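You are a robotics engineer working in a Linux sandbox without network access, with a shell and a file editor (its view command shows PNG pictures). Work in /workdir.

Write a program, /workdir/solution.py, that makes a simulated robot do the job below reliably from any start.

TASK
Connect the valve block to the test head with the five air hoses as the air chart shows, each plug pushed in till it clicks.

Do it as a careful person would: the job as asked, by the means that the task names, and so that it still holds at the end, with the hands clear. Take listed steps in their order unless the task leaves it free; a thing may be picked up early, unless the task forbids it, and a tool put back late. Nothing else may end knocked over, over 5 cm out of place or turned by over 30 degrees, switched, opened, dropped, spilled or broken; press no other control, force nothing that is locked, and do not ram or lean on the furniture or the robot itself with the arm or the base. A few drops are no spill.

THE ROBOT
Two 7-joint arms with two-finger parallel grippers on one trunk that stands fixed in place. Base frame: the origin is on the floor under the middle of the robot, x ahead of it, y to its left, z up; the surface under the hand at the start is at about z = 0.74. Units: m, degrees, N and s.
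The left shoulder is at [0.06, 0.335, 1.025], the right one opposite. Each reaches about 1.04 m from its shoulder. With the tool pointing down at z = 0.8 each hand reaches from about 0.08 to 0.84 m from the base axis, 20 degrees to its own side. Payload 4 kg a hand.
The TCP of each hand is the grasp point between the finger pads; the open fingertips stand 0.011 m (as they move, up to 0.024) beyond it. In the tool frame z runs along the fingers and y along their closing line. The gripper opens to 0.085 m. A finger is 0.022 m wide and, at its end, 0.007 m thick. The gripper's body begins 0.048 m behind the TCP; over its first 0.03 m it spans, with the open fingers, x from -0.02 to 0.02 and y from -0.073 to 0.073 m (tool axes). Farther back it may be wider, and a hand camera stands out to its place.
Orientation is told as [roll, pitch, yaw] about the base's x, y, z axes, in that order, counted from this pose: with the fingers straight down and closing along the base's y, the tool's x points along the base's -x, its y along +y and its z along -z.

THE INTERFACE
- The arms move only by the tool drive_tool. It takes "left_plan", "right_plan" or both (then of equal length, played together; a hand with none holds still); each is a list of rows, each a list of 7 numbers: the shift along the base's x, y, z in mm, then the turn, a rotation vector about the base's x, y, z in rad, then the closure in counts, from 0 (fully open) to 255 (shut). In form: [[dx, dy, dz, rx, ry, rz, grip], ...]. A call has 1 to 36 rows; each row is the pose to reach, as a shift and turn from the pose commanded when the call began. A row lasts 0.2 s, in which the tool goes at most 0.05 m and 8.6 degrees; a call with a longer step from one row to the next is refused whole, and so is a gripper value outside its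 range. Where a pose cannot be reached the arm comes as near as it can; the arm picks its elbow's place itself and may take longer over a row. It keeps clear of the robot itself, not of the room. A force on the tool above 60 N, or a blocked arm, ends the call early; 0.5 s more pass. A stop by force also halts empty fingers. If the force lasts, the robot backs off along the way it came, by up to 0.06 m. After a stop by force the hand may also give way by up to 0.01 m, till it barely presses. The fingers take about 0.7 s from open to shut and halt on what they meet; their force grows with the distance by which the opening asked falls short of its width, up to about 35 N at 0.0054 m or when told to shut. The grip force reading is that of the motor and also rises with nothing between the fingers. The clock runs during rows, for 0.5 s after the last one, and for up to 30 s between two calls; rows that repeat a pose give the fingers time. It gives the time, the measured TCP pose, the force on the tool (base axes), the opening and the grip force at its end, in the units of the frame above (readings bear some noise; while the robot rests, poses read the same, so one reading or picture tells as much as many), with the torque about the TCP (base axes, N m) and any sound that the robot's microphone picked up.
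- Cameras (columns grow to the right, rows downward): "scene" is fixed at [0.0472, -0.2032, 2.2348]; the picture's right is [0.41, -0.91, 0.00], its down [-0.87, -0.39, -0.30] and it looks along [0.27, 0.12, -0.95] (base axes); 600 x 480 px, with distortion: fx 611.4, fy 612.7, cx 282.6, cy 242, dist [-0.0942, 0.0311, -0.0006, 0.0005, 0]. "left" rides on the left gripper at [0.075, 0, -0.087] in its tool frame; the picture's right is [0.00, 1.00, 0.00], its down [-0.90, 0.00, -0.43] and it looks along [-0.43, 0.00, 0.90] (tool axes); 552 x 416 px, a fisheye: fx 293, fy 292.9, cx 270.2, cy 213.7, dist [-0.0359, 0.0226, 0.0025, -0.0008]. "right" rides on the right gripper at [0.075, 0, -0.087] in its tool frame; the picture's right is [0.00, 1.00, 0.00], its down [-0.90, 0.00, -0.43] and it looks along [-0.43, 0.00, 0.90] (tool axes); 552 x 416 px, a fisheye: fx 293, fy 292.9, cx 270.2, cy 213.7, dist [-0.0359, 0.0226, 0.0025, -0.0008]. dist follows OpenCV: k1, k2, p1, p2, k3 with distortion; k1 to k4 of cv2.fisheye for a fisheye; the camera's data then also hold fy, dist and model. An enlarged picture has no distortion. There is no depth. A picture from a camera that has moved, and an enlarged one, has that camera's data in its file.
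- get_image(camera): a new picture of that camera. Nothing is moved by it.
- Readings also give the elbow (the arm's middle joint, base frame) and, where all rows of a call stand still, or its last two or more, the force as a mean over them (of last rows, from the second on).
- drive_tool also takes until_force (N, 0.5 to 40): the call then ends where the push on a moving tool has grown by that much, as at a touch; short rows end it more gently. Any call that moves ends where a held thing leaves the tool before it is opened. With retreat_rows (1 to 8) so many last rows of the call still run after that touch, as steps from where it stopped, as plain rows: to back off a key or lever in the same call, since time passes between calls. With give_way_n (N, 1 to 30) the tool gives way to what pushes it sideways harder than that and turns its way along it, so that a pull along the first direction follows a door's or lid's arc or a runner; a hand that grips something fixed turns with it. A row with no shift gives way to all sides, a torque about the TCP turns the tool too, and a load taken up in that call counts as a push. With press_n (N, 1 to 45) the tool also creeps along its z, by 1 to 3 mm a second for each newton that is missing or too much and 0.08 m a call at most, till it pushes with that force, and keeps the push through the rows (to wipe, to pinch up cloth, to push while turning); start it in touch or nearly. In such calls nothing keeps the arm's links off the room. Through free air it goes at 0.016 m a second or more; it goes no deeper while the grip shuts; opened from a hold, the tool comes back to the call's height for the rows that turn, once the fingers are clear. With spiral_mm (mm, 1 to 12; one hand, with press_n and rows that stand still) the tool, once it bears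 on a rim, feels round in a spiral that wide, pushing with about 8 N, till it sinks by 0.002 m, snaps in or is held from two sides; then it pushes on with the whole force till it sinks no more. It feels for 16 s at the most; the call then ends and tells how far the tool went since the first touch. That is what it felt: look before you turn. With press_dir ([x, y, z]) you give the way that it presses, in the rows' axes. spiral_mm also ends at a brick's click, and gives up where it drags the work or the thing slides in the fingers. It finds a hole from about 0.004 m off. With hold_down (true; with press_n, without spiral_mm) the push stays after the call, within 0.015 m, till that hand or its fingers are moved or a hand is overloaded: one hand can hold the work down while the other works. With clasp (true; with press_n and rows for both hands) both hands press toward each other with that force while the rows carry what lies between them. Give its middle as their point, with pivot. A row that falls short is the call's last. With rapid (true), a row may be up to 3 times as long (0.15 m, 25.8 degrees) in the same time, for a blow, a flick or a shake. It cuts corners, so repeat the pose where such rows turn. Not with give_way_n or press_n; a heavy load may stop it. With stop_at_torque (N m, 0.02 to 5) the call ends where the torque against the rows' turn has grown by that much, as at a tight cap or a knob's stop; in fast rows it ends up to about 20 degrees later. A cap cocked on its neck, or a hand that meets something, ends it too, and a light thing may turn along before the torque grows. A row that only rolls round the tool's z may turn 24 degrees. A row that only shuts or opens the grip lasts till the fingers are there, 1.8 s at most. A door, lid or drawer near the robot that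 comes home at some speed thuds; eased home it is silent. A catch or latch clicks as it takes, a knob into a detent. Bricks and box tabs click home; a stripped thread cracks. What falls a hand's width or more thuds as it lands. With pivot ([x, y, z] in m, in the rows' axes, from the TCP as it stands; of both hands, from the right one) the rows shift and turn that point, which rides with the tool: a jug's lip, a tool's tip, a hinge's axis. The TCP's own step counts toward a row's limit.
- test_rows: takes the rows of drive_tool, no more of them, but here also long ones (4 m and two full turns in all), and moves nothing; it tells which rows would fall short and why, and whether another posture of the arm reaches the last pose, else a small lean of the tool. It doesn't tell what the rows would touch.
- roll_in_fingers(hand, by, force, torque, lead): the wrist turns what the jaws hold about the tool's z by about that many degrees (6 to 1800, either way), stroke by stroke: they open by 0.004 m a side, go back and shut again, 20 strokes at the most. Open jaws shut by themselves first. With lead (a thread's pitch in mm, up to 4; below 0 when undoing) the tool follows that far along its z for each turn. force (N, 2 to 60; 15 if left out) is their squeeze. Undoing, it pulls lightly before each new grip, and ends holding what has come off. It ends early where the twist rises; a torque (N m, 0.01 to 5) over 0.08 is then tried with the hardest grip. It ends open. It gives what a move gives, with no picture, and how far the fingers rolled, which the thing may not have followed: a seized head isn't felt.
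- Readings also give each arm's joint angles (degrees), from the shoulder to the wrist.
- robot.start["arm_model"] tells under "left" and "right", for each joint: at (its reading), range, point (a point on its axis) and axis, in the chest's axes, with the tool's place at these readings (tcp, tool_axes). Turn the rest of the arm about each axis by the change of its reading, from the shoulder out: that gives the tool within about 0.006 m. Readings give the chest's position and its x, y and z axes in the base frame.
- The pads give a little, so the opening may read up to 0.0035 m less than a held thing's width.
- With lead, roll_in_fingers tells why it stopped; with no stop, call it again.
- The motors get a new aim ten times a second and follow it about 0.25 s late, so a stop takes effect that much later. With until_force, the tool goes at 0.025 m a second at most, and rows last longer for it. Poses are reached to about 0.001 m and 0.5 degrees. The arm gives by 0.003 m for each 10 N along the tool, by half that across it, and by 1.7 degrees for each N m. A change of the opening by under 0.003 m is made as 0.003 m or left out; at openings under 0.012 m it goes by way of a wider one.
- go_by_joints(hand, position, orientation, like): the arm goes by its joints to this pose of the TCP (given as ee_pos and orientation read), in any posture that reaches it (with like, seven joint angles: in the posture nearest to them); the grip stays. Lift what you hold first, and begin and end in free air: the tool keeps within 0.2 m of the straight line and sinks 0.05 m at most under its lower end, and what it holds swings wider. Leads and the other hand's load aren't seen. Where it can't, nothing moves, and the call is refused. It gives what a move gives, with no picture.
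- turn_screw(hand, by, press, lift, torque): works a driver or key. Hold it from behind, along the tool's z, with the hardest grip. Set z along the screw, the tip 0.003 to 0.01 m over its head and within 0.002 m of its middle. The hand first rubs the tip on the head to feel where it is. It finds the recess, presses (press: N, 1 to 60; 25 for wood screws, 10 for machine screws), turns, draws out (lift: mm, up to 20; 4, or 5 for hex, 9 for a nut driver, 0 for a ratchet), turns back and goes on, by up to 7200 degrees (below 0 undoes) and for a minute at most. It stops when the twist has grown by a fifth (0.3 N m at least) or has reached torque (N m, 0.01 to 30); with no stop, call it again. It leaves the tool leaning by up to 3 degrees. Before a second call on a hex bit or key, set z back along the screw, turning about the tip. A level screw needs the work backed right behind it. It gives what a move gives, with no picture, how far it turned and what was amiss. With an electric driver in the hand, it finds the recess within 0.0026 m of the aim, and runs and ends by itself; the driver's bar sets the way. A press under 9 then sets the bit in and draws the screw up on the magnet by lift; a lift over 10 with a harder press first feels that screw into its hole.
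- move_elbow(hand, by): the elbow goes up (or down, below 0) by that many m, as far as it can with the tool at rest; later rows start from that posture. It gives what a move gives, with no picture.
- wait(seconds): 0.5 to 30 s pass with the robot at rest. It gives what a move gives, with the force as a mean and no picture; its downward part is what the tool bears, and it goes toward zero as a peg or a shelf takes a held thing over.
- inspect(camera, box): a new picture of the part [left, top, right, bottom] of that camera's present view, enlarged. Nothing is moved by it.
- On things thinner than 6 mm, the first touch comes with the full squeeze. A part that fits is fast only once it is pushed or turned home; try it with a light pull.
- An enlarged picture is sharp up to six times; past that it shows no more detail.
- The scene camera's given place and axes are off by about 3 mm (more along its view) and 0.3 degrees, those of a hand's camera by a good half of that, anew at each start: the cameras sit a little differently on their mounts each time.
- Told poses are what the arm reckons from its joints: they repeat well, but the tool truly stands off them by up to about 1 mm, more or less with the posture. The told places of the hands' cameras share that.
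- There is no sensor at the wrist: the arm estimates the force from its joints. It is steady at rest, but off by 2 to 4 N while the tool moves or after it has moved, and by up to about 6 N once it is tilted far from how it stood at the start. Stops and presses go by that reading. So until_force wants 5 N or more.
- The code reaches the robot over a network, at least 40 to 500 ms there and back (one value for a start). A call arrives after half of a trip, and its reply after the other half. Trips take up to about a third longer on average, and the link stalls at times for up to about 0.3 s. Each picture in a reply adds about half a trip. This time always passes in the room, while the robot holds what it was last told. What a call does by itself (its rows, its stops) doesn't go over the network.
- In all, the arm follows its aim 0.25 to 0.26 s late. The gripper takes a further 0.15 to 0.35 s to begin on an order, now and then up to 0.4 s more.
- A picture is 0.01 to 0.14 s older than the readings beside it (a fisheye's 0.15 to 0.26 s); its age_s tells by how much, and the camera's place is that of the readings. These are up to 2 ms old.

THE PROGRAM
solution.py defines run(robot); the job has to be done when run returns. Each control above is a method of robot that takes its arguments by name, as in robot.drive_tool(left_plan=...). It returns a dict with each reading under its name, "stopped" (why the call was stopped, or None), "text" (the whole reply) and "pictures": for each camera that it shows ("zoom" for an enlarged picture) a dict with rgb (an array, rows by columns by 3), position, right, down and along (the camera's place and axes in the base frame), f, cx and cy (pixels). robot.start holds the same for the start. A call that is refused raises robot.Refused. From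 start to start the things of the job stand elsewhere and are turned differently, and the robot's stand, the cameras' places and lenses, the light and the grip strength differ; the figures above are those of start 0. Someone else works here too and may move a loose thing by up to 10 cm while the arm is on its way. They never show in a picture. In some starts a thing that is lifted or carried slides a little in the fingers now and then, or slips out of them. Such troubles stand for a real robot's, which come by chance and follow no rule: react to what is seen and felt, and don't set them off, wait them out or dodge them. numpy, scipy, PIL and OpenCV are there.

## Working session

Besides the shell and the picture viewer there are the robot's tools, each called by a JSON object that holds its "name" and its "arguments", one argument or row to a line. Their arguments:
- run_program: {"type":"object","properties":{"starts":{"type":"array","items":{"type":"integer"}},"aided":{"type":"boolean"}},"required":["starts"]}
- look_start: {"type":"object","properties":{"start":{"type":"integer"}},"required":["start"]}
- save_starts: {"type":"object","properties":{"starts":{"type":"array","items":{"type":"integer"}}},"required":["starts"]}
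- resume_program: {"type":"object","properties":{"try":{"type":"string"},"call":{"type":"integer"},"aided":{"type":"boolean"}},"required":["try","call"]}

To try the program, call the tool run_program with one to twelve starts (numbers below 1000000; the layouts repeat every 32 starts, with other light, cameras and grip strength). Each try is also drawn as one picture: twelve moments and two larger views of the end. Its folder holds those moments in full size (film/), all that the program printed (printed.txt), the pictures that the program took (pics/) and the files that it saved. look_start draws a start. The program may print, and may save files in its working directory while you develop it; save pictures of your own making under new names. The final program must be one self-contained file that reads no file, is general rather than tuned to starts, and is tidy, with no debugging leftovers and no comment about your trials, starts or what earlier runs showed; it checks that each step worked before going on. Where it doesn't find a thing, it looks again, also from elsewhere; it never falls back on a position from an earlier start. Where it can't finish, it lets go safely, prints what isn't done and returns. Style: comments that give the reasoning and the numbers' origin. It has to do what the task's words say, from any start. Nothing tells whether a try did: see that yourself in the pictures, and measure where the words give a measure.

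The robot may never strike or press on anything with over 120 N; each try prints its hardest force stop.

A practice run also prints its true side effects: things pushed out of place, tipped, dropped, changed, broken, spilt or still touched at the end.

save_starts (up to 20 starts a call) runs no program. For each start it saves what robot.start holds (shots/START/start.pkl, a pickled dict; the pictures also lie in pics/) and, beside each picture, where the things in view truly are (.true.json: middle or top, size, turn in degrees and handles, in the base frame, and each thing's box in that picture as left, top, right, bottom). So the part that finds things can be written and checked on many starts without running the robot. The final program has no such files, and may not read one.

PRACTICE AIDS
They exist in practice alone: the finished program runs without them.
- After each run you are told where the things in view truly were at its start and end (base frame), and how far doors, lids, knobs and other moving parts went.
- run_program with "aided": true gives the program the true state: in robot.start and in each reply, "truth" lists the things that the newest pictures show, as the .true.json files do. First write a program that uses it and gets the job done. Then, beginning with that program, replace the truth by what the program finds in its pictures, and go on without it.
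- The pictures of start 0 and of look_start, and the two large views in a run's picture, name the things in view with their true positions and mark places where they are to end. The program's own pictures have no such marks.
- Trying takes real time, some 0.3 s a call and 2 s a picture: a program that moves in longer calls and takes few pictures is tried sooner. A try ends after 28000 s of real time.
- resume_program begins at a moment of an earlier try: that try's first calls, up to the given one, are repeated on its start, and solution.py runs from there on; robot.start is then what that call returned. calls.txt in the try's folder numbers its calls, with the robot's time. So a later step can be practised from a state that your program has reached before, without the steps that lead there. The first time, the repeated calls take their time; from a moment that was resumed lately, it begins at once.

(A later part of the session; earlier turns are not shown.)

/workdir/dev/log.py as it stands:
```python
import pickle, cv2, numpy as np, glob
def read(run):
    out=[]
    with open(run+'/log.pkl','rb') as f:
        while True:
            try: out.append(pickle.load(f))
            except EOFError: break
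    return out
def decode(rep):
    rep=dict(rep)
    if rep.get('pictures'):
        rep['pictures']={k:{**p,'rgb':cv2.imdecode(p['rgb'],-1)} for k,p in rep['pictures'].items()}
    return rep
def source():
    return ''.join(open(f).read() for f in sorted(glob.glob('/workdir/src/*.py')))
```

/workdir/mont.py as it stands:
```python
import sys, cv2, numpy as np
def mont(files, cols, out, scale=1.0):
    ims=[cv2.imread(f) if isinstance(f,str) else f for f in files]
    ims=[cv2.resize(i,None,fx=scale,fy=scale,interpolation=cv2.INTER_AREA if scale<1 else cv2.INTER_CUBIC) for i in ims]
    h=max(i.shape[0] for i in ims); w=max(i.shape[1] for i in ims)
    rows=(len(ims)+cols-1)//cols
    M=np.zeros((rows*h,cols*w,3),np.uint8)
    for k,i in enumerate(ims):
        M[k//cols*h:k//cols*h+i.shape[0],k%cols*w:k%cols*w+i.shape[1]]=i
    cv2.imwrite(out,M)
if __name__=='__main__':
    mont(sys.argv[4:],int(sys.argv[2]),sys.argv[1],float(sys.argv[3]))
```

```bash
cd /workdir && p=runs/046_start144/pics; python mont.py view/m144.png 2 1.0 $p/128_left.png $p/129_right.png $p/182_left.png $p/183_right.png
```

```text
(no output)
```

View /workdir/view/m144.png

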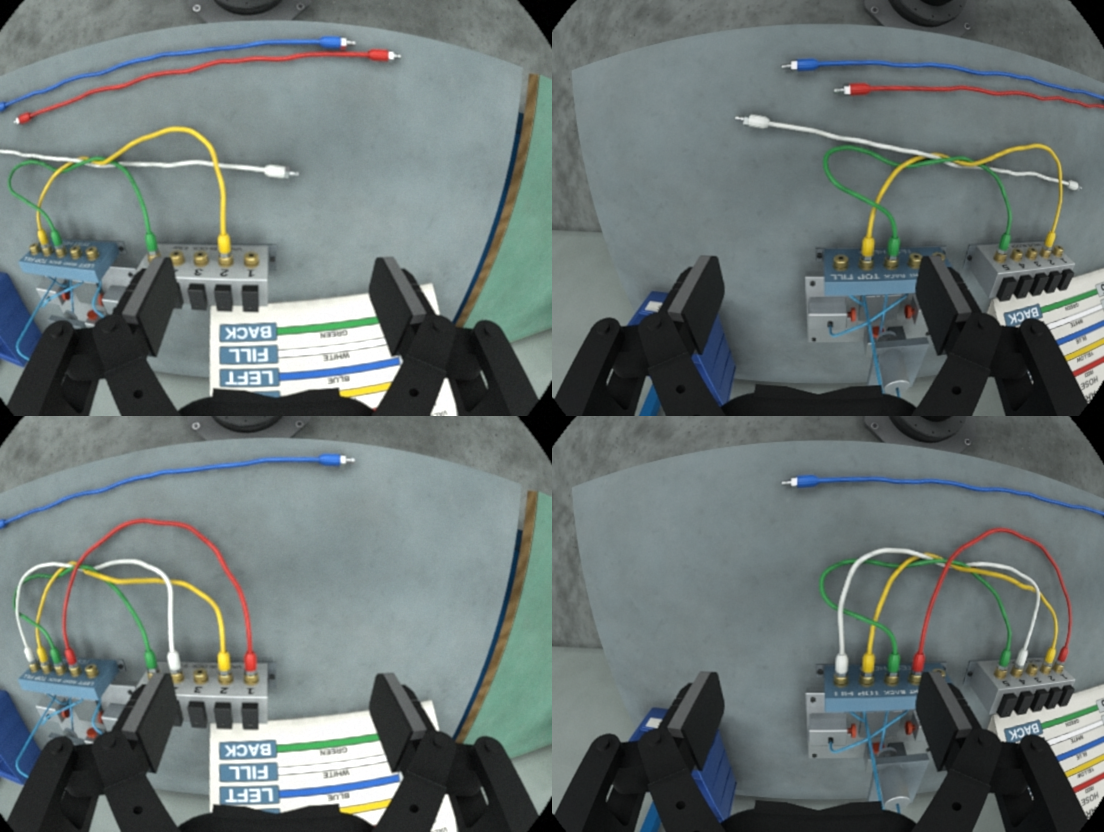

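{"name": "run_program", "arguments": {
  "starts": [20,21,22,23,24,25]
}}

```text
start 20: the program ran to its end; ended at 289 s after 148 calls; force stops 0; side effects: none; picture: runs/047_start20/film.png
truly, at the start (base frame, m): blue air hose middle [0.349, -0.218, 0.744]; blue hose plug middle [0.338, 0.067, 0.748], turned -178.0 degrees; blue hose plug middle [0.359, -0.502, 0.748], turned 2.0 degrees; red air hose middle [0.407, -0.046, 0.746]; red hose plug middle [0.458, 0.233, 0.748], turned 176.0 degrees; red hose plug middle [0.371, -0.327, 0.748], turned 2.0 degrees; green air hose middle [0.417, -0.167, 0.744]; green hose plug middle [0.414, 0.118, 0.748], turned 177.0 degrees; green hose plug middle [0.408, -0.451, 0.748], turned -5.0 degrees; yellow air hose middle [0.522, -0.07, 0.744]; yellow hose plug middle [0.537, 0.215, 0.748], turned 178.0 degrees; yellow hose plug middle [0.507, -0.354, 0.748], turned -3.0 degrees; white air hose middle [0.47, -0.129, 0.744]; white hose plug middle [0.52, 0.148, 0.748], turned 158.0 degrees; white hose plug middle [0.468, -0.413, 0.748], turned 1.0 degrees; air chart middle [0.851, 0.079, 0.873], turned -94.0 degrees
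truly, at the end (base frame, m): blue air hose middle [0.429, -0.12, 0.765]; blue hose plug middle [0.57, -0.02, 0.792], turned 90.0 degrees; blue hose plug middle [0.57, -0.208, 0.792], turned 90.0 degrees; red air hose middle [0.439, -0.097, 0.771]; red hose plug middle [0.57, 0.052, 0.792], turned 90.0 degrees; red hose plug middle [0.57, -0.244, 0.792], turned 90.0 degrees; green air hose middle [0.429, -0.18, 0.769]; green hose plug middle [0.57, -0.092, 0.792], turned 90.0 degrees; green hose plug middle [0.57, -0.28, 0.792], turned 90.0 degrees; yellow air hose middle [0.447, -0.15, 0.764]; yellow hose plug middle [0.57, 0.016, 0.792], turned 90.0 degrees; yellow hose plug middle [0.57, -0.316, 0.792], turned 90.0 degrees; white air hose middle [0.44, -0.202, 0.765]; white hose plug middle [0.57, -0.056, 0.792], turned 90.0 degrees; white hose plug middle [0.57, -0.351, 0.792], turned 89.0 degrees
All five hoses are connected as the chart shows.

start 21: the program ran to its end; ended at 396 s after 189 calls; force stops 0; side effects: none; picture: runs/047_start21/film.png
truly, at the start (base frame, m): blue air hose middle [0.29, 0.182, 0.744]; blue hose plug middle [0.287, 0.467, 0.748], turned -179.0 degrees; blue hose plug middle [0.294, -0.103, 0.748], turned 1.0 degrees; red air hose middle [0.434, -0.014, 0.746]; red hose plug middle [0.486, 0.266, 0.748], turned 172.0 degrees; red hose plug middle [0.404, -0.297, 0.748], turned -2.0 degrees; green air hose middle [0.368, 0.174, 0.744]; green hose plug middle [0.364, 0.458, 0.748], turned 178.0 degrees; green hose plug middle [0.376, -0.111, 0.748], turned 1.0 degrees; yellow air hose middle [0.367, 0.041, 0.746]; yellow hose plug middle [0.427, 0.318, 0.748], turned 161.0 degrees; yellow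 hose plug middle [0.342, -0.242, 0.748], turned -4.0 degrees; white air hose middle [0.45, 0.1, 0.744]; white hose plug middle [0.452, 0.382, 0.748], turned 170.0 degrees; white hose plug middle [0.467, -0.184, 0.748], turned 0.0 degrees; air chart middle [0.718, 0.434, 0.873], turned -79.0 degrees
truly, at the end (base frame, m): blue air hose middle [0.378, 0.088, 0.771]; blue hose plug middle [0.52, 0.18, 0.792], turned 90.0 degrees; blue hose plug middle [0.52, -0.008, 0.792], turned 90.0 degrees; red air hose middle [0.391, 0.103, 0.767]; red hose plug middle [0.52, 0.252, 0.792], turned -90.0 degrees; red hose plug middle [0.52, -0.044, 0.792], turned -90.0 degrees; green air hose middle [0.378, 0.015, 0.768]; green hose plug middle [0.52, 0.108, 0.792], turned 90.0 degrees; green hose plug middle [0.52, -0.08, 0.792], turned 90.0 degrees; yellow air hose middle [0.396, 0.05, 0.77]; yellow hose plug middle [0.52, 0.216, 0.792], turned 90.0 degrees; yellow hose plug middle [0.52, -0.116, 0.792], turned 90.0 degrees; white air hose middle [0.39, -0.003, 0.766]; white hose plug middle [0.52, 0.144, 0.792], turned 90.0 degrees; white hose plug middle [0.52, -0.152, 0.792], turned 90.0 degrees; air chart middle [0.718, 0.434, 0.873], turned -79.0 degrees
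All five hoses are connected as the chart shows.

start 22: the program ran to its end; ended at 484 s after 226 calls; force stops 0; side effects: none; picture: runs/047_start22/film.png
truly, at the start (base frame, m): blue air hose middle [0.258, -0.022, 0.744]; blue hose plug middle [0.254, 0.263, 0.748], turned -179.0 degrees; blue hose plug middle [0.262, -0.307, 0.748], turned 1.0 degrees; red air hose middle [0.446, 0.044, 0.748]; red hose plug middle [0.365, 0.317, 0.748], turned -163.0 degrees; red hose plug middle [0.506, -0.234, 0.748], turned 8.0 degrees; green air hose middle [0.407, 0.05, 0.744]; green hose plug middle [0.47, 0.327, 0.748], turned 172.0 degrees; green hose plug middle [0.35, -0.228, 0.748], turned -7.0 degrees; yellow air hose middle [0.522, -0.098, 0.744]; yellow hose plug middle [0.506, 0.186, 0.748], turned -177.0 degrees; yellow hose plug middle [0.538, -0.383, 0.748], turned 3.0 degrees; white air hose middle [0.476, -0.071, 0.744]; white hose plug middle [0.466, 0.212, 0.748], turned -171.0 degrees; white hose plug middle [0.477, -0.355, 0.748], turned 6.0 degrees; air chart middle [0.721, 0.194, 0.873], turned -84.0 degrees
truly, at the end (base frame, m): blue air hose middle [0.378, -0.012, 0.769]; blue hose plug middle [0.52, 0.08, 0.792], turned 90.0 degrees; blue hose plug middle [0.52, -0.108, 0.792], turned 90.0 degrees; red air hose middle [0.39, 0.002, 0.766]; red hose plug middle [0.52, 0.152, 0.792], turned 90.0 degrees; red hose plug middle [0.52, -0.144, 0.792], turned 90.0 degrees; green air hose middle [0.379, -0.085, 0.767]; green hose plug middle [0.52, 0.008, 0.792], turned 90.0 degrees; green hose plug middle [0.52, -0.18, 0.792], turned 90.0 degrees; yellow air hose middle [0.397, -0.05, 0.765]; yellow hose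 plug middle [0.52, 0.116, 0.792], turned 90.0 degrees; yellow hose plug middle [0.52, -0.216, 0.792], turned 90.0 degrees; white air hose middle [0.39, -0.1, 0.767]; white hose plug middle [0.52, 0.044, 0.792], turned 90.0 degrees; white hose plug middle [0.52, -0.252, 0.792], turned 90.0 degrees; air chart middle [0.721, 0.194, 0.873], turned -84.0 degrees
Trying again: stopped in row 2 (right hand): the force on the tool changed by as much as was asked; the commanded pose now lies on the row's line, as far along as the tool got
All five hoses are connected as the chart shows.

start 23: the program ran to its end; ended at 404 s after 183 calls; force stops 0; side effects: none; picture: runs/047_start23/film.png
truly, at the start (base frame, m): blue air hose middle [0.258, -0.04, 0.744]; blue hose plug middle [0.254, 0.245, 0.748], turned -179.0 degrees; blue hose plug middle [0.261, -0.325, 0.748], turned 1.0 degrees; red air hose middle [0.424, -0.145, 0.745]; red hose plug middle [0.51, 0.125, 0.748], turned 165.0 degrees; red hose plug middle [0.366, -0.421, 0.748], turned 0.0 degrees; green air hose middle [0.326, -0.013, 0.744]; green hose plug middle [0.302, 0.271, 0.748], turned -175.0 degrees; green hose plug middle [0.349, -0.297, 0.748], turned 4.0 degrees; yellow air hose middle [0.457, -0.031, 0.746]; yellow hose plug middle [0.377, 0.242, 0.748], turned -161.0 degrees; yellow hose plug middle [0.506, -0.311, 0.748], turned 6.0 degrees; white air hose middle [0.446, -0.044, 0.744]; white hose plug middle [0.449, 0.24, 0.748], turned -173.0 degrees; white hose plug middle [0.428, -0.328, 0.748], turned -3.0 degrees; air chart middle [0.744, 0.239, 0.873], turned -75.0 degrees
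truly, at the end (base frame, m): blue air hose middle [0.378, -0.012, 0.769]; blue hose plug middle [0.52, 0.08, 0.792], turned 90.0 degrees; blue hose plug middle [0.52, -0.108, 0.792], turned 90.0 degrees; red air hose middle [0.391, 0.004, 0.767]; red hose plug middle [0.52, 0.152, 0.792], turned 90.0 degrees; red hose plug middle [0.52, -0.144, 0.792], turned 90.0 degrees; green air hose middle [0.379, -0.083, 0.767]; green hose plug middle [0.52, 0.008, 0.792], turned 90.0 degrees; green hose plug middle [0.52, -0.18, 0.792], turned 90.0 degrees; yellow air hose middle [0.396, -0.05, 0.766]; yellow hose plug middle [0.52, 0.116, 0.792], turned 90.0 degrees; yellow hose plug middle [0.52, -0.216, 0.792], turned 90.0 degrees; white air hose middle [0.39, -0.104, 0.767]; white hose plug middle [0.52, 0.044, 0.792], turned 90.0 degrees; white hose plug middle [0.52, -0.252, 0.792], turned 90.0 degrees; air chart middle [0.744, 0.239, 0.873], turned -75.0 degrees
All five hoses are connected as the chart shows.

start 24: the program ran to its end; ended at 378 s after 178 calls; force stops 0; side effects: none; picture: runs/047_start24/film.png
truly, at the start (base frame, m): blue air hose middle [0.291, -0.146, 0.744]; blue hose plug middle [0.295, 0.139, 0.748], turned 179.0 degrees; blue hose plug middle [0.286, -0.431, 0.748], turned -1.0 degrees; red air hose middle [0.331, -0.112, 0.744]; red hose plug middle [0.336, 0.173, 0.748], turned 179.0 degrees; red hose plug middle [0.327, -0.397, 0.748], turned -1.0 degrees; green air hose middle [0.404, 0.051, 0.744]; green hose plug middle [0.449, 0.332, 0.748], turned 173.0 degrees; green hose plug middle [0.356, -0.23, 0.748], turned -9.0 degrees; yellow air hose middle [0.501, 0.03, 0.744]; yellow hose plug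 middle [0.501, 0.315, 0.748], turned 180.0 degrees; yellow hose plug middle [0.5, -0.255, 0.748], turned 0.0 degrees; white air hose middle [0.402, 0.06, 0.746]; white hose plug middle [0.367, 0.342, 0.748], turned -180.0 degrees; white hose plug middle [0.443, -0.222, 0.748], turned 9.0 degrees; air chart middle [0.773, 0.273, 0.873], turned -103.0 degrees
truly, at the end (base frame, m): blue air hose middle [0.378, -0.01, 0.77]; blue hose plug middle [0.52, 0.08, 0.792], turned 90.0 degrees; blue hose plug middle [0.52, -0.108, 0.792], turned 90.0 degrees; red air hose middle [0.389, 0.004, 0.769]; red hose plug middle [0.52, 0.152, 0.792], turned 90.0 degrees; red hose plug middle [0.52, -0.144, 0.792], turned 90.0 degrees; green air hose middle [0.379, -0.086, 0.767]; green hose plug middle [0.52, 0.008, 0.792], turned 90.0 degrees; green hose plug middle [0.52, -0.18, 0.792], turned 90.0 degrees; yellow air hose middle [0.396, -0.05, 0.768]; yellow hose plug middle [0.52, 0.116, 0.792], turned 90.0 degrees; yellow hose plug middle [0.52, -0.216, 0.792], turned 90.0 degrees; white air hose middle [0.39, -0.104, 0.766]; white hose plug middle [0.52, 0.044, 0.792], turned 90.0 degrees; white hose plug middle [0.52, -0.252, 0.792], turned 89.0 degrees
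All five hoses are connected as the chart shows.

start 25: the program ran to its end; ended at 457 s after 209 calls; force stops 0; side effects: none; picture: runs/047_start25/film.png
truly, at the start (base frame, m): blue air hose middle [0.319, -0.195, 0.744]; blue hose plug middle [0.333, 0.089, 0.748], turned 177.0 degrees; blue hose plug middle [0.305, -0.48, 0.748], turned -3.0 degrees; red air hose middle [0.501, -0.276, 0.745]; red hose plug middle [0.529, 0.007, 0.748], turned 168.0 degrees; red hose plug middle [0.485, -0.56, 0.748], turned -3.0 degrees; green air hose middle [0.383, -0.122, 0.744]; green hose plug middle [0.38, 0.163, 0.748], turned -179.0 degrees; green hose plug middle [0.386, -0.407, 0.748], turned 1.0 degrees; yellow air hose middle [0.553, -0.065, 0.747]; yellow hose plug middle [0.53, 0.214, 0.748], turned -164.0 degrees; yellow hose plug middle [0.516, -0.345, 0.748], turned -10.0 degrees; white air hose middle [0.547, -0.171, 0.744]; white hose plug middle [0.5, 0.108, 0.748], turned -178.0 degrees; white hose plug middle [0.577, -0.452, 0.748], turned -3.0 degrees
truly, at the end (base frame, m): blue air hose middle [0.428, -0.112, 0.769]; blue hose plug middle [0.57, -0.02, 0.792], turned 90.0 degrees; blue hose plug middle [0.57, -0.208, 0.792], turned 90.0 degrees; red air hose middle [0.44, -0.096, 0.767]; red hose plug middle [0.57, 0.052, 0.792], turned 90.0 degrees; red hose plug middle [0.57, -0.244, 0.792], turned 90.0 degrees; green air hose middle [0.429, -0.182, 0.767]; green hose plug middle [0.57, -0.092, 0.792], turned 90.0 degrees; green hose plug middle [0.57, -0.28, 0.792], turned 90.0 degrees; yellow air hose middle [0.446, -0.15, 0.765]; yellow hose plug middle [0.57, 0.016, 0.792], turned 90.0 degrees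; yellow hose plug middle [0.57, -0.316, 0.792], turned 90.0 degrees; white air hose middle [0.44, -0.203, 0.765]; white hose plug middle [0.57, -0.056, 0.792], turned 90.0 degrees; white hose plug middle [0.57, -0.352, 0.792], turned 90.0 degrees; air chart middle [0.729, 0.2, 0.873], turned -74.0 degrees
Trying again: the right fingers shut on 18.3 mm
All five hoses are connected as the chart shows.
```

{"name": "run_program", "arguments": {
  "starts": [26,27,28,29,30,31]
}}

```text
start 26: the program ran to its end; ended at 487 s after 205 calls; force stops 0; side effects: none; picture: runs/048_start26/film.png
truly, at the start (base frame, m): blue air hose middle [0.402, 0.016, 0.744]; blue hose plug middle [0.435, 0.299, 0.748], turned 173.0 degrees; blue hose plug middle [0.37, -0.267, 0.748], turned -7.0 degrees; red air hose middle [0.517, 0.048, 0.744]; red hose plug middle [0.522, 0.333, 0.748], turned -178.0 degrees; red hose plug middle [0.516, -0.236, 0.748], turned -1.0 degrees; green air hose middle [0.528, 0.043, 0.746]; green hose plug middle [0.474, 0.323, 0.748], turned -171.0 degrees; green hose plug middle [0.586, -0.236, 0.748], turned 12.0 degrees; yellow air hose middle [0.574, -0.152, 0.744]; yellow hose plug middle [0.57, 0.133, 0.748], turned -174.0 degrees; yellow hose plug middle [0.562, -0.437, 0.748], turned -3.0 degrees; white air hose middle [0.6, -0.002, 0.744]; white hose plug middle [0.588, 0.283, 0.748], turned -177.0 degrees; white hose plug middle [0.612, -0.287, 0.748], turned 3.0 degrees
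truly, at the end (base frame, m): blue air hose middle [0.478, -0.01, 0.769]; blue hose plug middle [0.62, 0.08, 0.792], turned 90.0 degrees; blue hose plug middle [0.62, -0.108, 0.792], turned 90.0 degrees; red air hose middle [0.489, 0.003, 0.768]; red hose plug middle [0.62, 0.152, 0.791], turned 91.0 degrees; red hose plug middle [0.62, -0.144, 0.792], turned 90.0 degrees; green air hose middle [0.479, -0.083, 0.767]; green hose plug middle [0.62, 0.008, 0.792], turned 90.0 degrees; green hose plug middle [0.62, -0.18, 0.792], turned 90.0 degrees; yellow air hose middle [0.496, -0.051, 0.768]; yellow hose plug middle [0.62, 0.116, 0.792], turned 91.0 degrees; yellow hose plug middle [0.62, -0.216, 0.792], turned 90.0 degrees; white air hose middle [0.49, -0.103, 0.764]; white hose plug middle [0.62, 0.044, 0.792], turned 90.0 degrees; white hose plug middle [0.62, -0.252, 0.792], turned 90.0 degrees; air chart middle [0.82, 0.224, 0.873], turned -70.0 degrees
All five hoses are connected as the chart shows.

start 27: the program ran to its end; ended at 450 s after 200 calls; force stops 0; side effects: none; picture: runs/048_start27/film.png
truly, at the start (base frame, m): blue air hose middle [0.314, -0.116, 0.744]; blue hose plug middle [0.306, 0.168, 0.748], turned -178.0 degrees; blue hose plug middle [0.322, -0.401, 0.748], turned 2.0 degrees; red air hose middle [0.363, -0.138, 0.744]; red hose plug middle [0.35, 0.147, 0.748], turned -177.0 degrees; red hose plug middle [0.375, -0.423, 0.748], turned 3.0 degrees; green air hose middle [0.466, -0.047, 0.744]; green hose plug middle [0.44, 0.236, 0.748], turned -177.0 degrees; green hose plug middle [0.524, -0.325, 0.748], turned 14.0 degrees; yellow air hose middle [0.432, -0.125, 0.744]; yellow hose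 plug middle [0.432, 0.16, 0.748], turned 180.0 degrees; yellow hose plug middle [0.432, -0.41, 0.748], turned 0.0 degrees; white air hose middle [0.474, -0.123, 0.746]; white hose plug middle [0.496, 0.16, 0.748], turned 177.0 degrees; white hose plug middle [0.47, -0.407, 0.748], turned 5.0 degrees; air chart middle [0.802, 0.187, 0.873], turned -92.0 degrees
truly, at the end (base frame, m): blue air hose middle [0.428, -0.066, 0.768]; blue hose plug middle [0.57, 0.03, 0.792], turned 90.0 degrees; blue hose plug middle [0.57, -0.158, 0.792], turned 90.0 degrees; red air hose middle [0.44, -0.052, 0.767]; red hose plug middle [0.57, 0.102, 0.792], turned 90.0 degrees; red hose plug middle [0.57, -0.194, 0.792], turned 90.0 degrees; green air hose middle [0.429, -0.132, 0.771]; green hose plug middle [0.57, -0.042, 0.792], turned 90.0 degrees; green hose plug middle [0.57, -0.23, 0.792], turned 90.0 degrees; yellow air hose middle [0.445, -0.099, 0.77]; yellow hose plug middle [0.57, 0.066, 0.792], turned 90.0 degrees; yellow hose plug middle [0.57, -0.266, 0.792], turned 90.0 degrees; white air hose middle [0.441, -0.145, 0.765]; white hose plug middle [0.57, -0.006, 0.792], turned 90.0 degrees; white hose plug middle [0.57, -0.302, 0.792], turned 90.0 degrees; air chart middle [0.802, 0.187, 0.873], turned -92.0 degrees
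Trying again: the left fingers shut on 10.9 mm
All five hoses are connected as the chart shows.

start 28: the program ran to its end; ended at 335 s after 161 calls; force stops 0; side effects: none; picture: runs/048_start28/film.png
truly, at the start (base frame, m): blue air hose middle [0.306, 0.004, 0.744]; blue hose plug middle [0.311, 0.289, 0.748], turned 179.0 degrees; blue hose plug middle [0.301, -0.281, 0.748], turned -1.0 degrees; red air hose middle [0.364, 0.074, 0.744]; red hose plug middle [0.352, 0.359, 0.748], turned -178.0 degrees; red hose plug middle [0.377, -0.211, 0.748], turned 2.0 degrees; green air hose middle [0.397, 0.012, 0.744]; green hose plug middle [0.38, 0.296, 0.748], turned -177.0 degrees; green hose plug middle [0.415, -0.273, 0.748], turned 3.0 degrees; yellow air hose middle [0.544, 0.138, 0.746]; yellow hose plug middle [0.541, 0.423, 0.748], turned -178.0 degrees; yellow hose plug middle [0.529, -0.146, 0.748], turned -7.0 degrees; white air hose middle [0.524, 0.059, 0.744]; white hose plug middle [0.556, 0.342, 0.748], turned 178.0 degrees; white hose plug middle [0.495, -0.224, 0.748], turned -6.0 degrees; air chart middle [0.766, 0.265, 0.873], turned -92.0 degrees
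truly, at the end (base frame, m): blue air hose middle [0.428, 0.04, 0.77]; blue hose plug middle [0.57, 0.13, 0.792], turned 90.0 degrees; blue hose plug middle [0.57, -0.058, 0.792], turned 90.0 degrees; red air hose middle [0.439, 0.054, 0.769]; red hose plug middle [0.57, 0.202, 0.792], turned 90.0 degrees; red hose plug middle [0.57, -0.094, 0.792], turned 90.0 degrees; green air hose middle [0.429, -0.035, 0.767]; green hose plug middle [0.57, 0.058, 0.792], turned 90.0 degrees; green hose plug middle [0.57, -0.13, 0.792], turned 90.0 degrees; yellow air hose middle [0.447, 0.0, 0.765]; yellow hose plug middle [0.57, 0.166, 0.792], turned 90.0 degrees; yellow hose plug middle [0.57, -0.166, 0.792], turned 90.0 degrees; white air hose middle [0.44, -0.054, 0.766]; white hose plug middle [0.57, 0.094, 0.792], turned 90.0 degrees; white hose plug middle [0.57, -0.202, 0.792], turned 90.0 degrees; air chart middle [0.766, 0.265, 0.873], turned -92.0 degrees
All five hoses are connected as the chart shows.

start 29: the program ran to its end; ended at 371 s after 195 calls; force stops 0; side effects: ah blue a on the floor; picture: runs/048_start29/film.png
truly, at the start (base frame, m): blue air hose middle [0.342, -0.018, 0.744]; blue hose plug middle [0.346, 0.267, 0.748], turned 179.0 degrees; blue hose plug middle [0.338, -0.303, 0.748], turned -1.0 degrees; red air hose middle [0.402, -0.179, 0.744]; red hose plug middle [0.367, 0.104, 0.748], turned -173.0 degrees; red hose plug middle [0.438, -0.462, 0.748], turned 7.0 degrees; green air hose middle [0.465, 0.016, 0.746]; green hose plug middle [0.47, 0.296, 0.748], turned 169.0 degrees; green hose plug middle [0.54, -0.253, 0.748], turned 26.0 degrees; yellow air hose middle [0.561, -0.096, 0.744];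 yellow hose plug middle [0.54, 0.188, 0.748], turned -176.0 degrees; yellow hose plug middle [0.582, -0.381, 0.748], turned 4.0 degrees; white air hose middle [0.522, -0.164, 0.744]; white hose plug middle [0.49, 0.117, 0.748], turned -166.0 degrees; white hose plug middle [0.532, -0.449, 0.748], turned 5.0 degrees
truly, at the end (base frame, m): blue air hose middle [0.279, -0.345, 0.017]; blue hose plug middle [0.368, -0.611, 0.008], turned 15.0 degrees; blue hose plug middle [0.128, -0.115, 0.054], turned -133.0 degrees; red air hose middle [0.439, -0.045, 0.77]; red hose plug middle [0.57, 0.102, 0.792], turned 90.0 degrees; red hose plug middle [0.57, -0.194, 0.792], turned 90.0 degrees; green air hose middle [0.428, -0.136, 0.768]; green hose plug middle [0.57, -0.042, 0.792], turned -90.0 degrees; green hose plug middle [0.57, -0.23, 0.792], turned -90.0 degrees; yellow air hose middle [0.447, -0.1, 0.765]; yellow hose plug middle [0.57, 0.066, 0.792], turned 90.0 degrees; yellow hose plug middle [0.57, -0.266, 0.792], turned 90.0 degrees; white air hose middle [0.44, -0.154, 0.766]; white hose plug middle [0.57, -0.006, 0.792], turned 90.0 degrees; white hose plug middle [0.57, -0.302, 0.792], turned 90.0 degrees; air chart middle [0.823, 0.196, 0.873], turned -78.0 degrees
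Trying again: no blue hose is to be seen
Trying again: no blue hose is to be seen
Trying again: no blue hose is to be seen
Not done: the blue hose's left plug, the blue hose's right plug

start 30: the program ran to its end; ended at 403 s after 159 calls; force stops 0; side effects: none; picture: runs/048_start30/film.png
truly, at the start (base frame, m): blue air hose middle [0.382, -0.028, 0.746]; blue hose plug middle [0.433, 0.252, 0.748], turned 169.0 degrees; blue hose plug middle [0.328, -0.308, 0.748], turned -11.0 degrees; red air hose middle [0.381, -0.233, 0.744]; red hose plug middle [0.315, 0.042, 0.748], turned -164.0 degrees; red hose plug middle [0.385, -0.513, 0.748], turned -10.0 degrees; green air hose middle [0.493, -0.223, 0.744]; green hose plug middle [0.526, 0.06, 0.748], turned 173.0 degrees; green hose plug middle [0.461, -0.507, 0.748], turned -7.0 degrees; yellow air hose middle [0.539, -0.081, 0.744]; yellow hose plug middle [0.57, 0.203, 0.748], turned 174.0 degrees; yellow hose plug middle [0.509, -0.364, 0.748], turned -6.0 degrees; white air hose middle [0.44, -0.156, 0.744]; white hose plug middle [0.474, 0.126, 0.748], turned 172.0 degrees; white hose plug middle [0.444, -0.439, 0.748], turned 11.0 degrees; air chart middle [0.786, 0.172, 0.873], turned -78.0 degrees
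truly, at the end (base frame, m): blue air hose middle [0.432, -0.139, 0.769]; blue hose plug middle [0.57, -0.02, 0.792], turned 90.0 degrees; blue hose plug middle [0.57, -0.208, 0.792], turned 90.0 degrees; red air hose middle [0.446, -0.123, 0.775]; red hose plug middle [0.57, 0.052, 0.792], turned 90.0 degrees; red hose plug middle [0.57, -0.244, 0.792], turned 90.0 degrees; green air hose middle [0.429, -0.187, 0.766]; green hose plug middle [0.57, -0.092, 0.792], turned 90.0 degrees; green hose plug middle [0.57, -0.28, 0.792], turned 90.0 degrees; yellow air hose middle [0.446, -0.153, 0.769]; yellow hose plug middle [0.57, 0.016, 0.792], turned 90.0 degrees; yellow hose plug middle [0.57, -0.316, 0.792], turned 89.0 degrees; white air hose middle [0.444, -0.182, 0.767]; white hose plug middle [0.57, -0.056, 0.792], turned 90.0 degrees; white hose plug middle [0.57, -0.352, 0.792], turned 89.0 degrees; air chart middle [0.786, 0.172, 0.873], turned -78.0 degrees
All five hoses are connected as the chart shows.

start 31: the program ran to its end; ended at 429 s after 207 calls; force stops 0; side effects: none; picture: runs/048_start31/film.png
truly, at the start (base frame, m): blue air hose middle [0.284, 0.022, 0.744]; blue hose plug middle [0.309, 0.306, 0.748], turned 175.0 degrees; blue hose plug middle [0.26, -0.262, 0.748], turned -5.0 degrees; red air hose middle [0.303, -0.085, 0.744]; red hose plug middle [0.323, 0.199, 0.748], turned 176.0 degrees; red hose plug middle [0.282, -0.369, 0.748], turned -4.0 degrees; green air hose middle [0.355, -0.072, 0.744]; green hose plug middle [0.361, 0.213, 0.748], turned 179.0 degrees; green hose plug middle [0.349, -0.357, 0.748], turned -1.0 degrees; yellow air hose middle [0.501, -0.13, 0.745]; yellow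 hose plug middle [0.452, 0.15, 0.748], turned -164.0 degrees; yellow hose plug middle [0.538, -0.413, 0.748], turned 8.0 degrees; white air hose middle [0.466, 0.06, 0.744]; white hose plug middle [0.51, 0.342, 0.748], turned 171.0 degrees; white hose plug middle [0.424, -0.221, 0.748], turned -9.0 degrees; air chart middle [0.779, 0.276, 0.873], turned -87.0 degrees
truly, at the end (base frame, m): blue air hose middle [0.378, -0.016, 0.768]; blue hose plug middle [0.52, 0.08, 0.792], turned 90.0 degrees; blue hose plug middle [0.52, -0.108, 0.792], turned 90.0 degrees; red air hose middle [0.388, 0.006, 0.773]; red hose plug middle [0.52, 0.152, 0.792], turned 90.0 degrees; red hose plug middle [0.52, -0.144, 0.792], turned 90.0 degrees; green air hose middle [0.379, -0.084, 0.766]; green hose plug middle [0.52, 0.008, 0.792], turned 90.0 degrees; green hose plug middle [0.52, -0.18, 0.792], turned 90.0 degrees; yellow air hose middle [0.396, -0.055, 0.766]; yellow hose plug middle [0.52, 0.116, 0.792], turned 91.0 degrees; yellow hose plug middle [0.52, -0.216, 0.792], turned 89.0 degrees; white air hose middle [0.395, -0.09, 0.764]; white hose plug middle [0.52, 0.044, 0.792], turned 90.0 degrees; white hose plug middle [0.52, -0.252, 0.792], turned 90.0 degrees
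Trying again: the right fingers shut on 18.4 mm
Trying again: stopped in row 2 (left hand): the force on the tool changed by as much as was asked; the commanded pose now lies on the row's line, as far along as the tool got
Trying again: stopped in row 4 (left hand): the force on the tool changed by as much as was asked; the commanded pose now lies on the row's line, as far along as the tool got
All five hoses are connected as the chart shows.
```

```bash
cd /workdir; ls runs/048_start29/pics | grep -v json | tr '\n' ' '; echo; head -c 1500 runs/048_start29/calls.txt; ls runs/048_start29
```

```text
000_left.png 000_right.png 000_scene.png 002_left.png 003_right.png 006_zoom.png 007_zoom.png 009_zoom.png 010_zoom.png 015_left.png 016_zoom.png 018_left.png 019_right.png 033_left.png 034_right.png 036_left.png 037_right.png 040_left.png 041_right.png 055_left.png 056_right.png 058_left.png 059_right.png 062_left.png 063_right.png 066_zoom.png 067_zoom.png 076_zoom.png 084_zoom.png 092_left.png 093_right.png 095_left.png 096_right.png 099_left.png 100_right.png 102_zoom.png 103_zoom.png 112_zoom.png 120_zoom.png 127_left.png 128_right.png 130_left.png 131_right.png 134_left.png 135_right.png 137_zoom.png 138_zoom.png 147_zoom.png 155_zoom.png 161_left.png 162_right.png 165_left.png 166_right.png 168_left.png 169_right.png 171_zoom.png 172_zoom.png 183_zoom.png 190_zoom.png 197_left.png 198_right.png 200_left.png 201_right.png 203_left.png 204_right.png 207_left.png 208_right.png 211_left.png 212_right.png 214_left.png 215_right.png 218_left.png 219_right.png 221_left.png 222_right.png 224_left.png 225_right.png 
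1 1.5 s drive_tool
2 1.6 s get_image
3 2.0 s get_image
4 5.2 s drive_tool
5 5.4 s inspect
6 5.6 s inspect
7 8.1 s drive_tool
8 8.2 s inspect
9 8.5 s inspect
10 9.7 s drive_tool
11 11.7 s drive_tool
12 13.8 s drive_tool
13 13.9 s get_image
14 14.2 s inspect
15 16.4 s drive_tool
16 16.5 s get_image
17 16.7 s get_image
18 25.8 s drive_tool
19 28.1 s drive_tool
20 29.9 s drive_tool
21 31.6 s drive_tool
22 36.6 s drive_tool
23 38.2 s drive_tool
24 39.7 s drive_tool
25 41.3 s drive_tool
26 44.4 s drive_tool
27 44.5 s get_image
28 44.7 s get_image
29 48.6 s drive_tool
30 48.8 s get_image
31 49.0 s get_image
32 54.1 s drive_tool
33 54.3 s get_image
34 54.5 s get_image
35 62.2 s drive_tool
36 64.2 s drive_tool
37 66.3 s drive_tool
38 67.7 s drive_tool
39 70.3 s drive_tool
40 72.0 s drive_tool
41 73.4 s drive_tool
42 74.9 s drive_tool
43 78.5 s drive_tool
44 78.7 s get_image
45 78.9 s get_image
46 83.0 s drive_tool
47 83.1 s get_image
48 83.3 s get_image
49 88.6 s drive_tool
50 88.7 s get_image
51 88.9 s get_image
52 96.2 s drive_tool
53 96.4 s inspect
54 96.7 s inspect
55 99.4 s drive_tool
56 101.4 s drive_tool
57 103.5 s drive_tool
58 105.1 s drive_tool
59 117.2 s drive_tool
60 118.6 s drive_tool
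61 118.8 s inspect
62 120.5 s drive_tool
63 126.3 s drive_tool
64 127.7 s drive_tool
65 129.2 s drive_tool
66 130.6 s drive_tool
67 132.1 s drive_tool
68 132.2 s inspect
69 134.0 s drive_tool
70 138.9 s drive_tool
71 140.2 s drive_tool
72 141.6 s drive_tool
73 143.8 s drive_tool
74 143.9 s gcalls.txt
film
film.png
pics
printed.txt
solution.py
```

View /workdir/runs/048_start29/film.png

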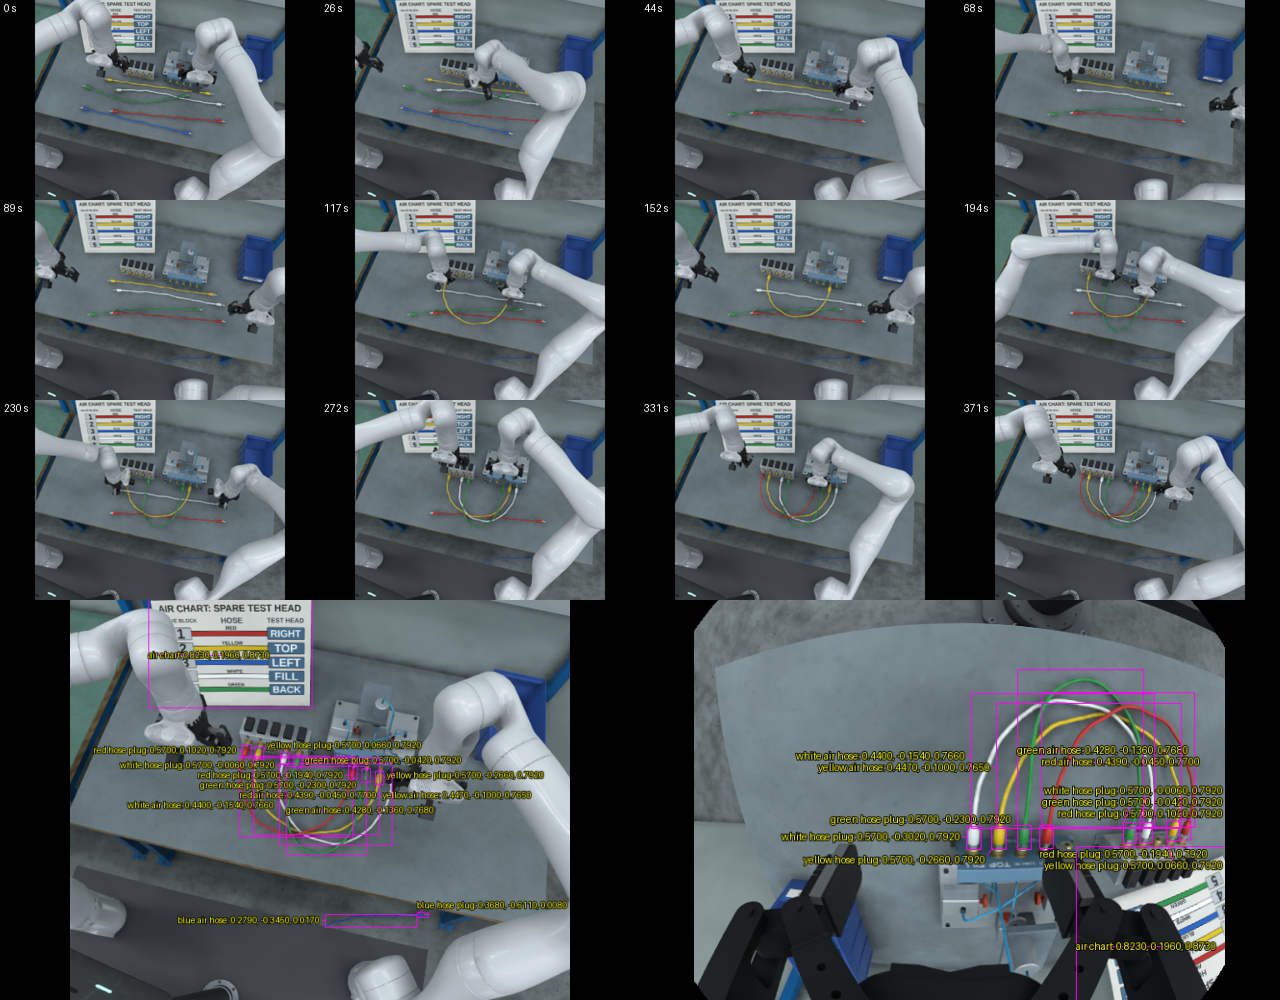

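```bash
cd /workdir && p=runs/048_start29/pics; python mont.py view/m29.png 2 1.0 $p/018_left.png $p/019_right.png $p/033_left.png $p/034_right.png; cat dev/resume.py; cat dev/rec.py; cat t28.py
```

```text
# usage: python dev/resume.py RUN:CALL ... ; builds solution.py that takes up the job state of those runs
exec(open('/workdir/dev/replay.py').read())
import subprocess
S={}
for a in sys.argv[1:]:
    if ':' not in a: continue
    d,i=a.split(':'); P=Past('runs/'+d); j=P.job; i=int(i)
    t=[l[2]['time'] for l in P.L[:i+1] if 'time' in l[2]][-1]
    S[a]=dict(pos=P.L[i][2]['left_ee_pos'],t=t,mount={h:j.arms.mount[h].tolist() for h in HANDS},bal={h:j.arms.balance[h].tolist() for h in HANDS},
      off={h:j.arms.offset[h].tolist() for h in HANDS},rows={h:(w.middle.tolist(),float(w.yaw)) for h,w in j.rows.items()},seated=sorted(P.seated(i)))
subprocess.run('./build.sh',shell=True)
extra=''.join(open(a).read() for a in sys.argv[1:] if ':' not in a)
open('solution.py','a').write('''
_S=%r
_init=Job.__init__
def __init__(self,robot):
    robot.start=dict(robot.start); robot.start['pictures']={h:robot.get_image(camera=h)['pictures'][h] for h in HANDS}
    _init(self,robot)
    s=min(_S.values(),key=lambda s:abs(s['t']-robot.start['time'])+1000*np.abs(np.subtract(s['pos'],robot.start['left_ee_pos'])).sum())
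    a=self.arms
    for h in HANDS: a.mount[h],a.balance[h],a.offset[h]=np.array(s['mount'][h]),np.array(s['bal'][h]),np.array(s['off'][h])
    self.rows={h:Row(np.array(m),y) for h,(m,y) in s['rows'].items()}; self.rows['left'].boxes=VALVE_BLOCK; self.rows['right'].boxes=TEST_HEAD
    self.middle=np.mean([r.middle for r in self.rows.values()],0); self.floor={h:r.middle[2]-PORT_HEIGHT for h,r in self.rows.items()}
    self.chart=%r; self.seated=set(map(tuple,s['seated']))
    _pk.dump((a.mount,a.balance,{h:(w.middle,w.yaw) for h,w in self.rows.items()}),open('setup.pkl','wb'))
Job.__init__=__init__
Job.MAX_ROUNDS=14
'''%(S,CHART)+extra)
print({k:v['seated'] for k,v in S.items()})


# ---------------- development only ----------------
import pickle as _pk, time as _time, traceback as _tb
class Recorder:
    def __init__(s, robot):
        s._r = robot; s.start = robot.start; s.Refused = robot.Refused; s.tag = ''
        s._f = open('log.pkl', 'wb'); s._put('start', {}, robot.start); s.n = 0
    def _put(s, name, kw, rep):
        rep = dict(rep)
        if rep.get('pictures'):
            rep['pictures'] = {k: {**p, 'rgb': cv2.imencode('.png', np.ascontiguousarray(p['rgb']))[1]} for k, p in rep['pictures'].items()}
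        _pk.dump((name, kw, rep, s.tag), s._f); s._f.flush()
    def __getattr__(s, name):
        f = getattr(s._r, name)
        def g(**kw):
            try:
                rep = f(**kw)
            except s.Refused as e:
                s._put(name, kw, {'refused': str(e)}); raise
            s.n += 1; s._put(name, kw, rep); s.last = rep
            return rep
        return g
_run = run
def run(robot):
    np.set_printoptions(precision=4, suppress=True, linewidth=200)
    t = _time.process_time()
    _run(Recorder(robot))
    print('cpu', round(_time.process_time() - t, 1))
_ROBOT=[None]
_Rec=Recorder
class Recorder(_Rec):
    def __init__(s,robot): _Rec.__init__(s,robot); _ROBOT[0]=s
Job.MAX_ROUNDS=34
def note(*a, layout=None, shift=None):
    r=_ROBOT[0]
    txt=' '.join(np.array2string(x,precision=1) if isinstance(x,np.ndarray) else '%.3g'%x if isinstance(x,float) else 'shift %s %s g%.2f at %s yaw %.0f by %s turn %.0f o%.0f lift %.0f cost %.2f'%(x.colour,x.grip.hand,x.gain,x.grip.point[:2].round(3),np.degrees(x.grip.yaw),x.move[:2].round(3),np.degrees(x.turn),1000*x.grip.opening,1000*x.lift,x.grip.cost) if isinstance(x,Shift) else str(x) for x in a)
    with open('notes.txt','a') as f: f.write(f'[{r.n}] {txt}\n')
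    if layout is not None:
        M=layout.bench; PAL={'red':(0,0,255),'yellow':(0,220,255),'green':(0,200,0),'blue':(255,120,0),'white':(255,255,255)}
        im=np.zeros(M.seen.shape+(3,),np.float32); im[M.seen]=70; im[M.clutter]=(90,0,90)
        for c in COLOURS: im=im*(1-M.maps[c][...,None])+M.maps[c][...,None]*np.array(PAL[c])
        im=im.astype(np.uint8); im[M.hanging&(im.max(-1)<100)]=(110,110,30)
        px=lambda p:tuple(int(v) for v in M.cell(p)[::-1])
        for h in layout.hoses.values():
            im[M.cell(h.curve)]=0
            for p in h.plugs:
                if p: cv2.line(im,px(p.at(0.046)),px(p.at(-0.01)),(255,0,255),1)
        if shift:
            cv2.arrowedLine(im,px(shift.grip.point),px(shift.grip.point+shift.move),(255,0,255),2)
        im=im[::-1,::-1][35:290,50:-50].copy(); cv2.putText(im,f'{r.n} {txt}'[:48],(5,20),0,0.6,(255,255,0),1); cv2.imwrite('map_%03d.png'%r.n,im)
        _pk.dump((layout.chains,shift and (shift.colour,flat(shift.grip.point),flat(shift.move),shift.turn,shift.grip.opening,None)),open('chains_%03d.pkl'%r.n,'wb'))
_print=print
def print(*a):
    if _ROBOT[0] is not None: note('PRINT',*a)
    _print(*a)

def true_hold(colour,pose):
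    P=[t for t in _ROBOT[0].last.get('truth',[]) if t['name']==colour+' hose plug']
    P=sorted(P,key=lambda t:np.linalg.norm(np.array(t['centre'])-pose.position))[:1]
    return ' '.join('%s tilt %.0f yaw %s'%(np.round(1000*pose.rotation.inv().apply(np.array(t['centre'])-pose.position),1),t.get('tilt',0)-90+np.degrees(pose.angles[1]),t['yaw']) for t in P)
import sys; sys.path.insert(0,'dev')
from log import *
L=read(sys.argv[1]); a,b=int(sys.argv[2]),int(sys.argv[3]); cs=sys.argv[4:]
for i in range(a,b):
    n,kw,r,_=L[i]
    T=[t for t in r.get('truth',[]) if t['name'].split()[0] in cs]
    print(i,n,r.get('time',''),r.get('left_ee_pos',''),r.get('right_ee_pos',''),r.get('heard',''),' | '.join('%s %s'%(t['name'][0]+t['name'][-4:],t['centre']) for t in T))
```

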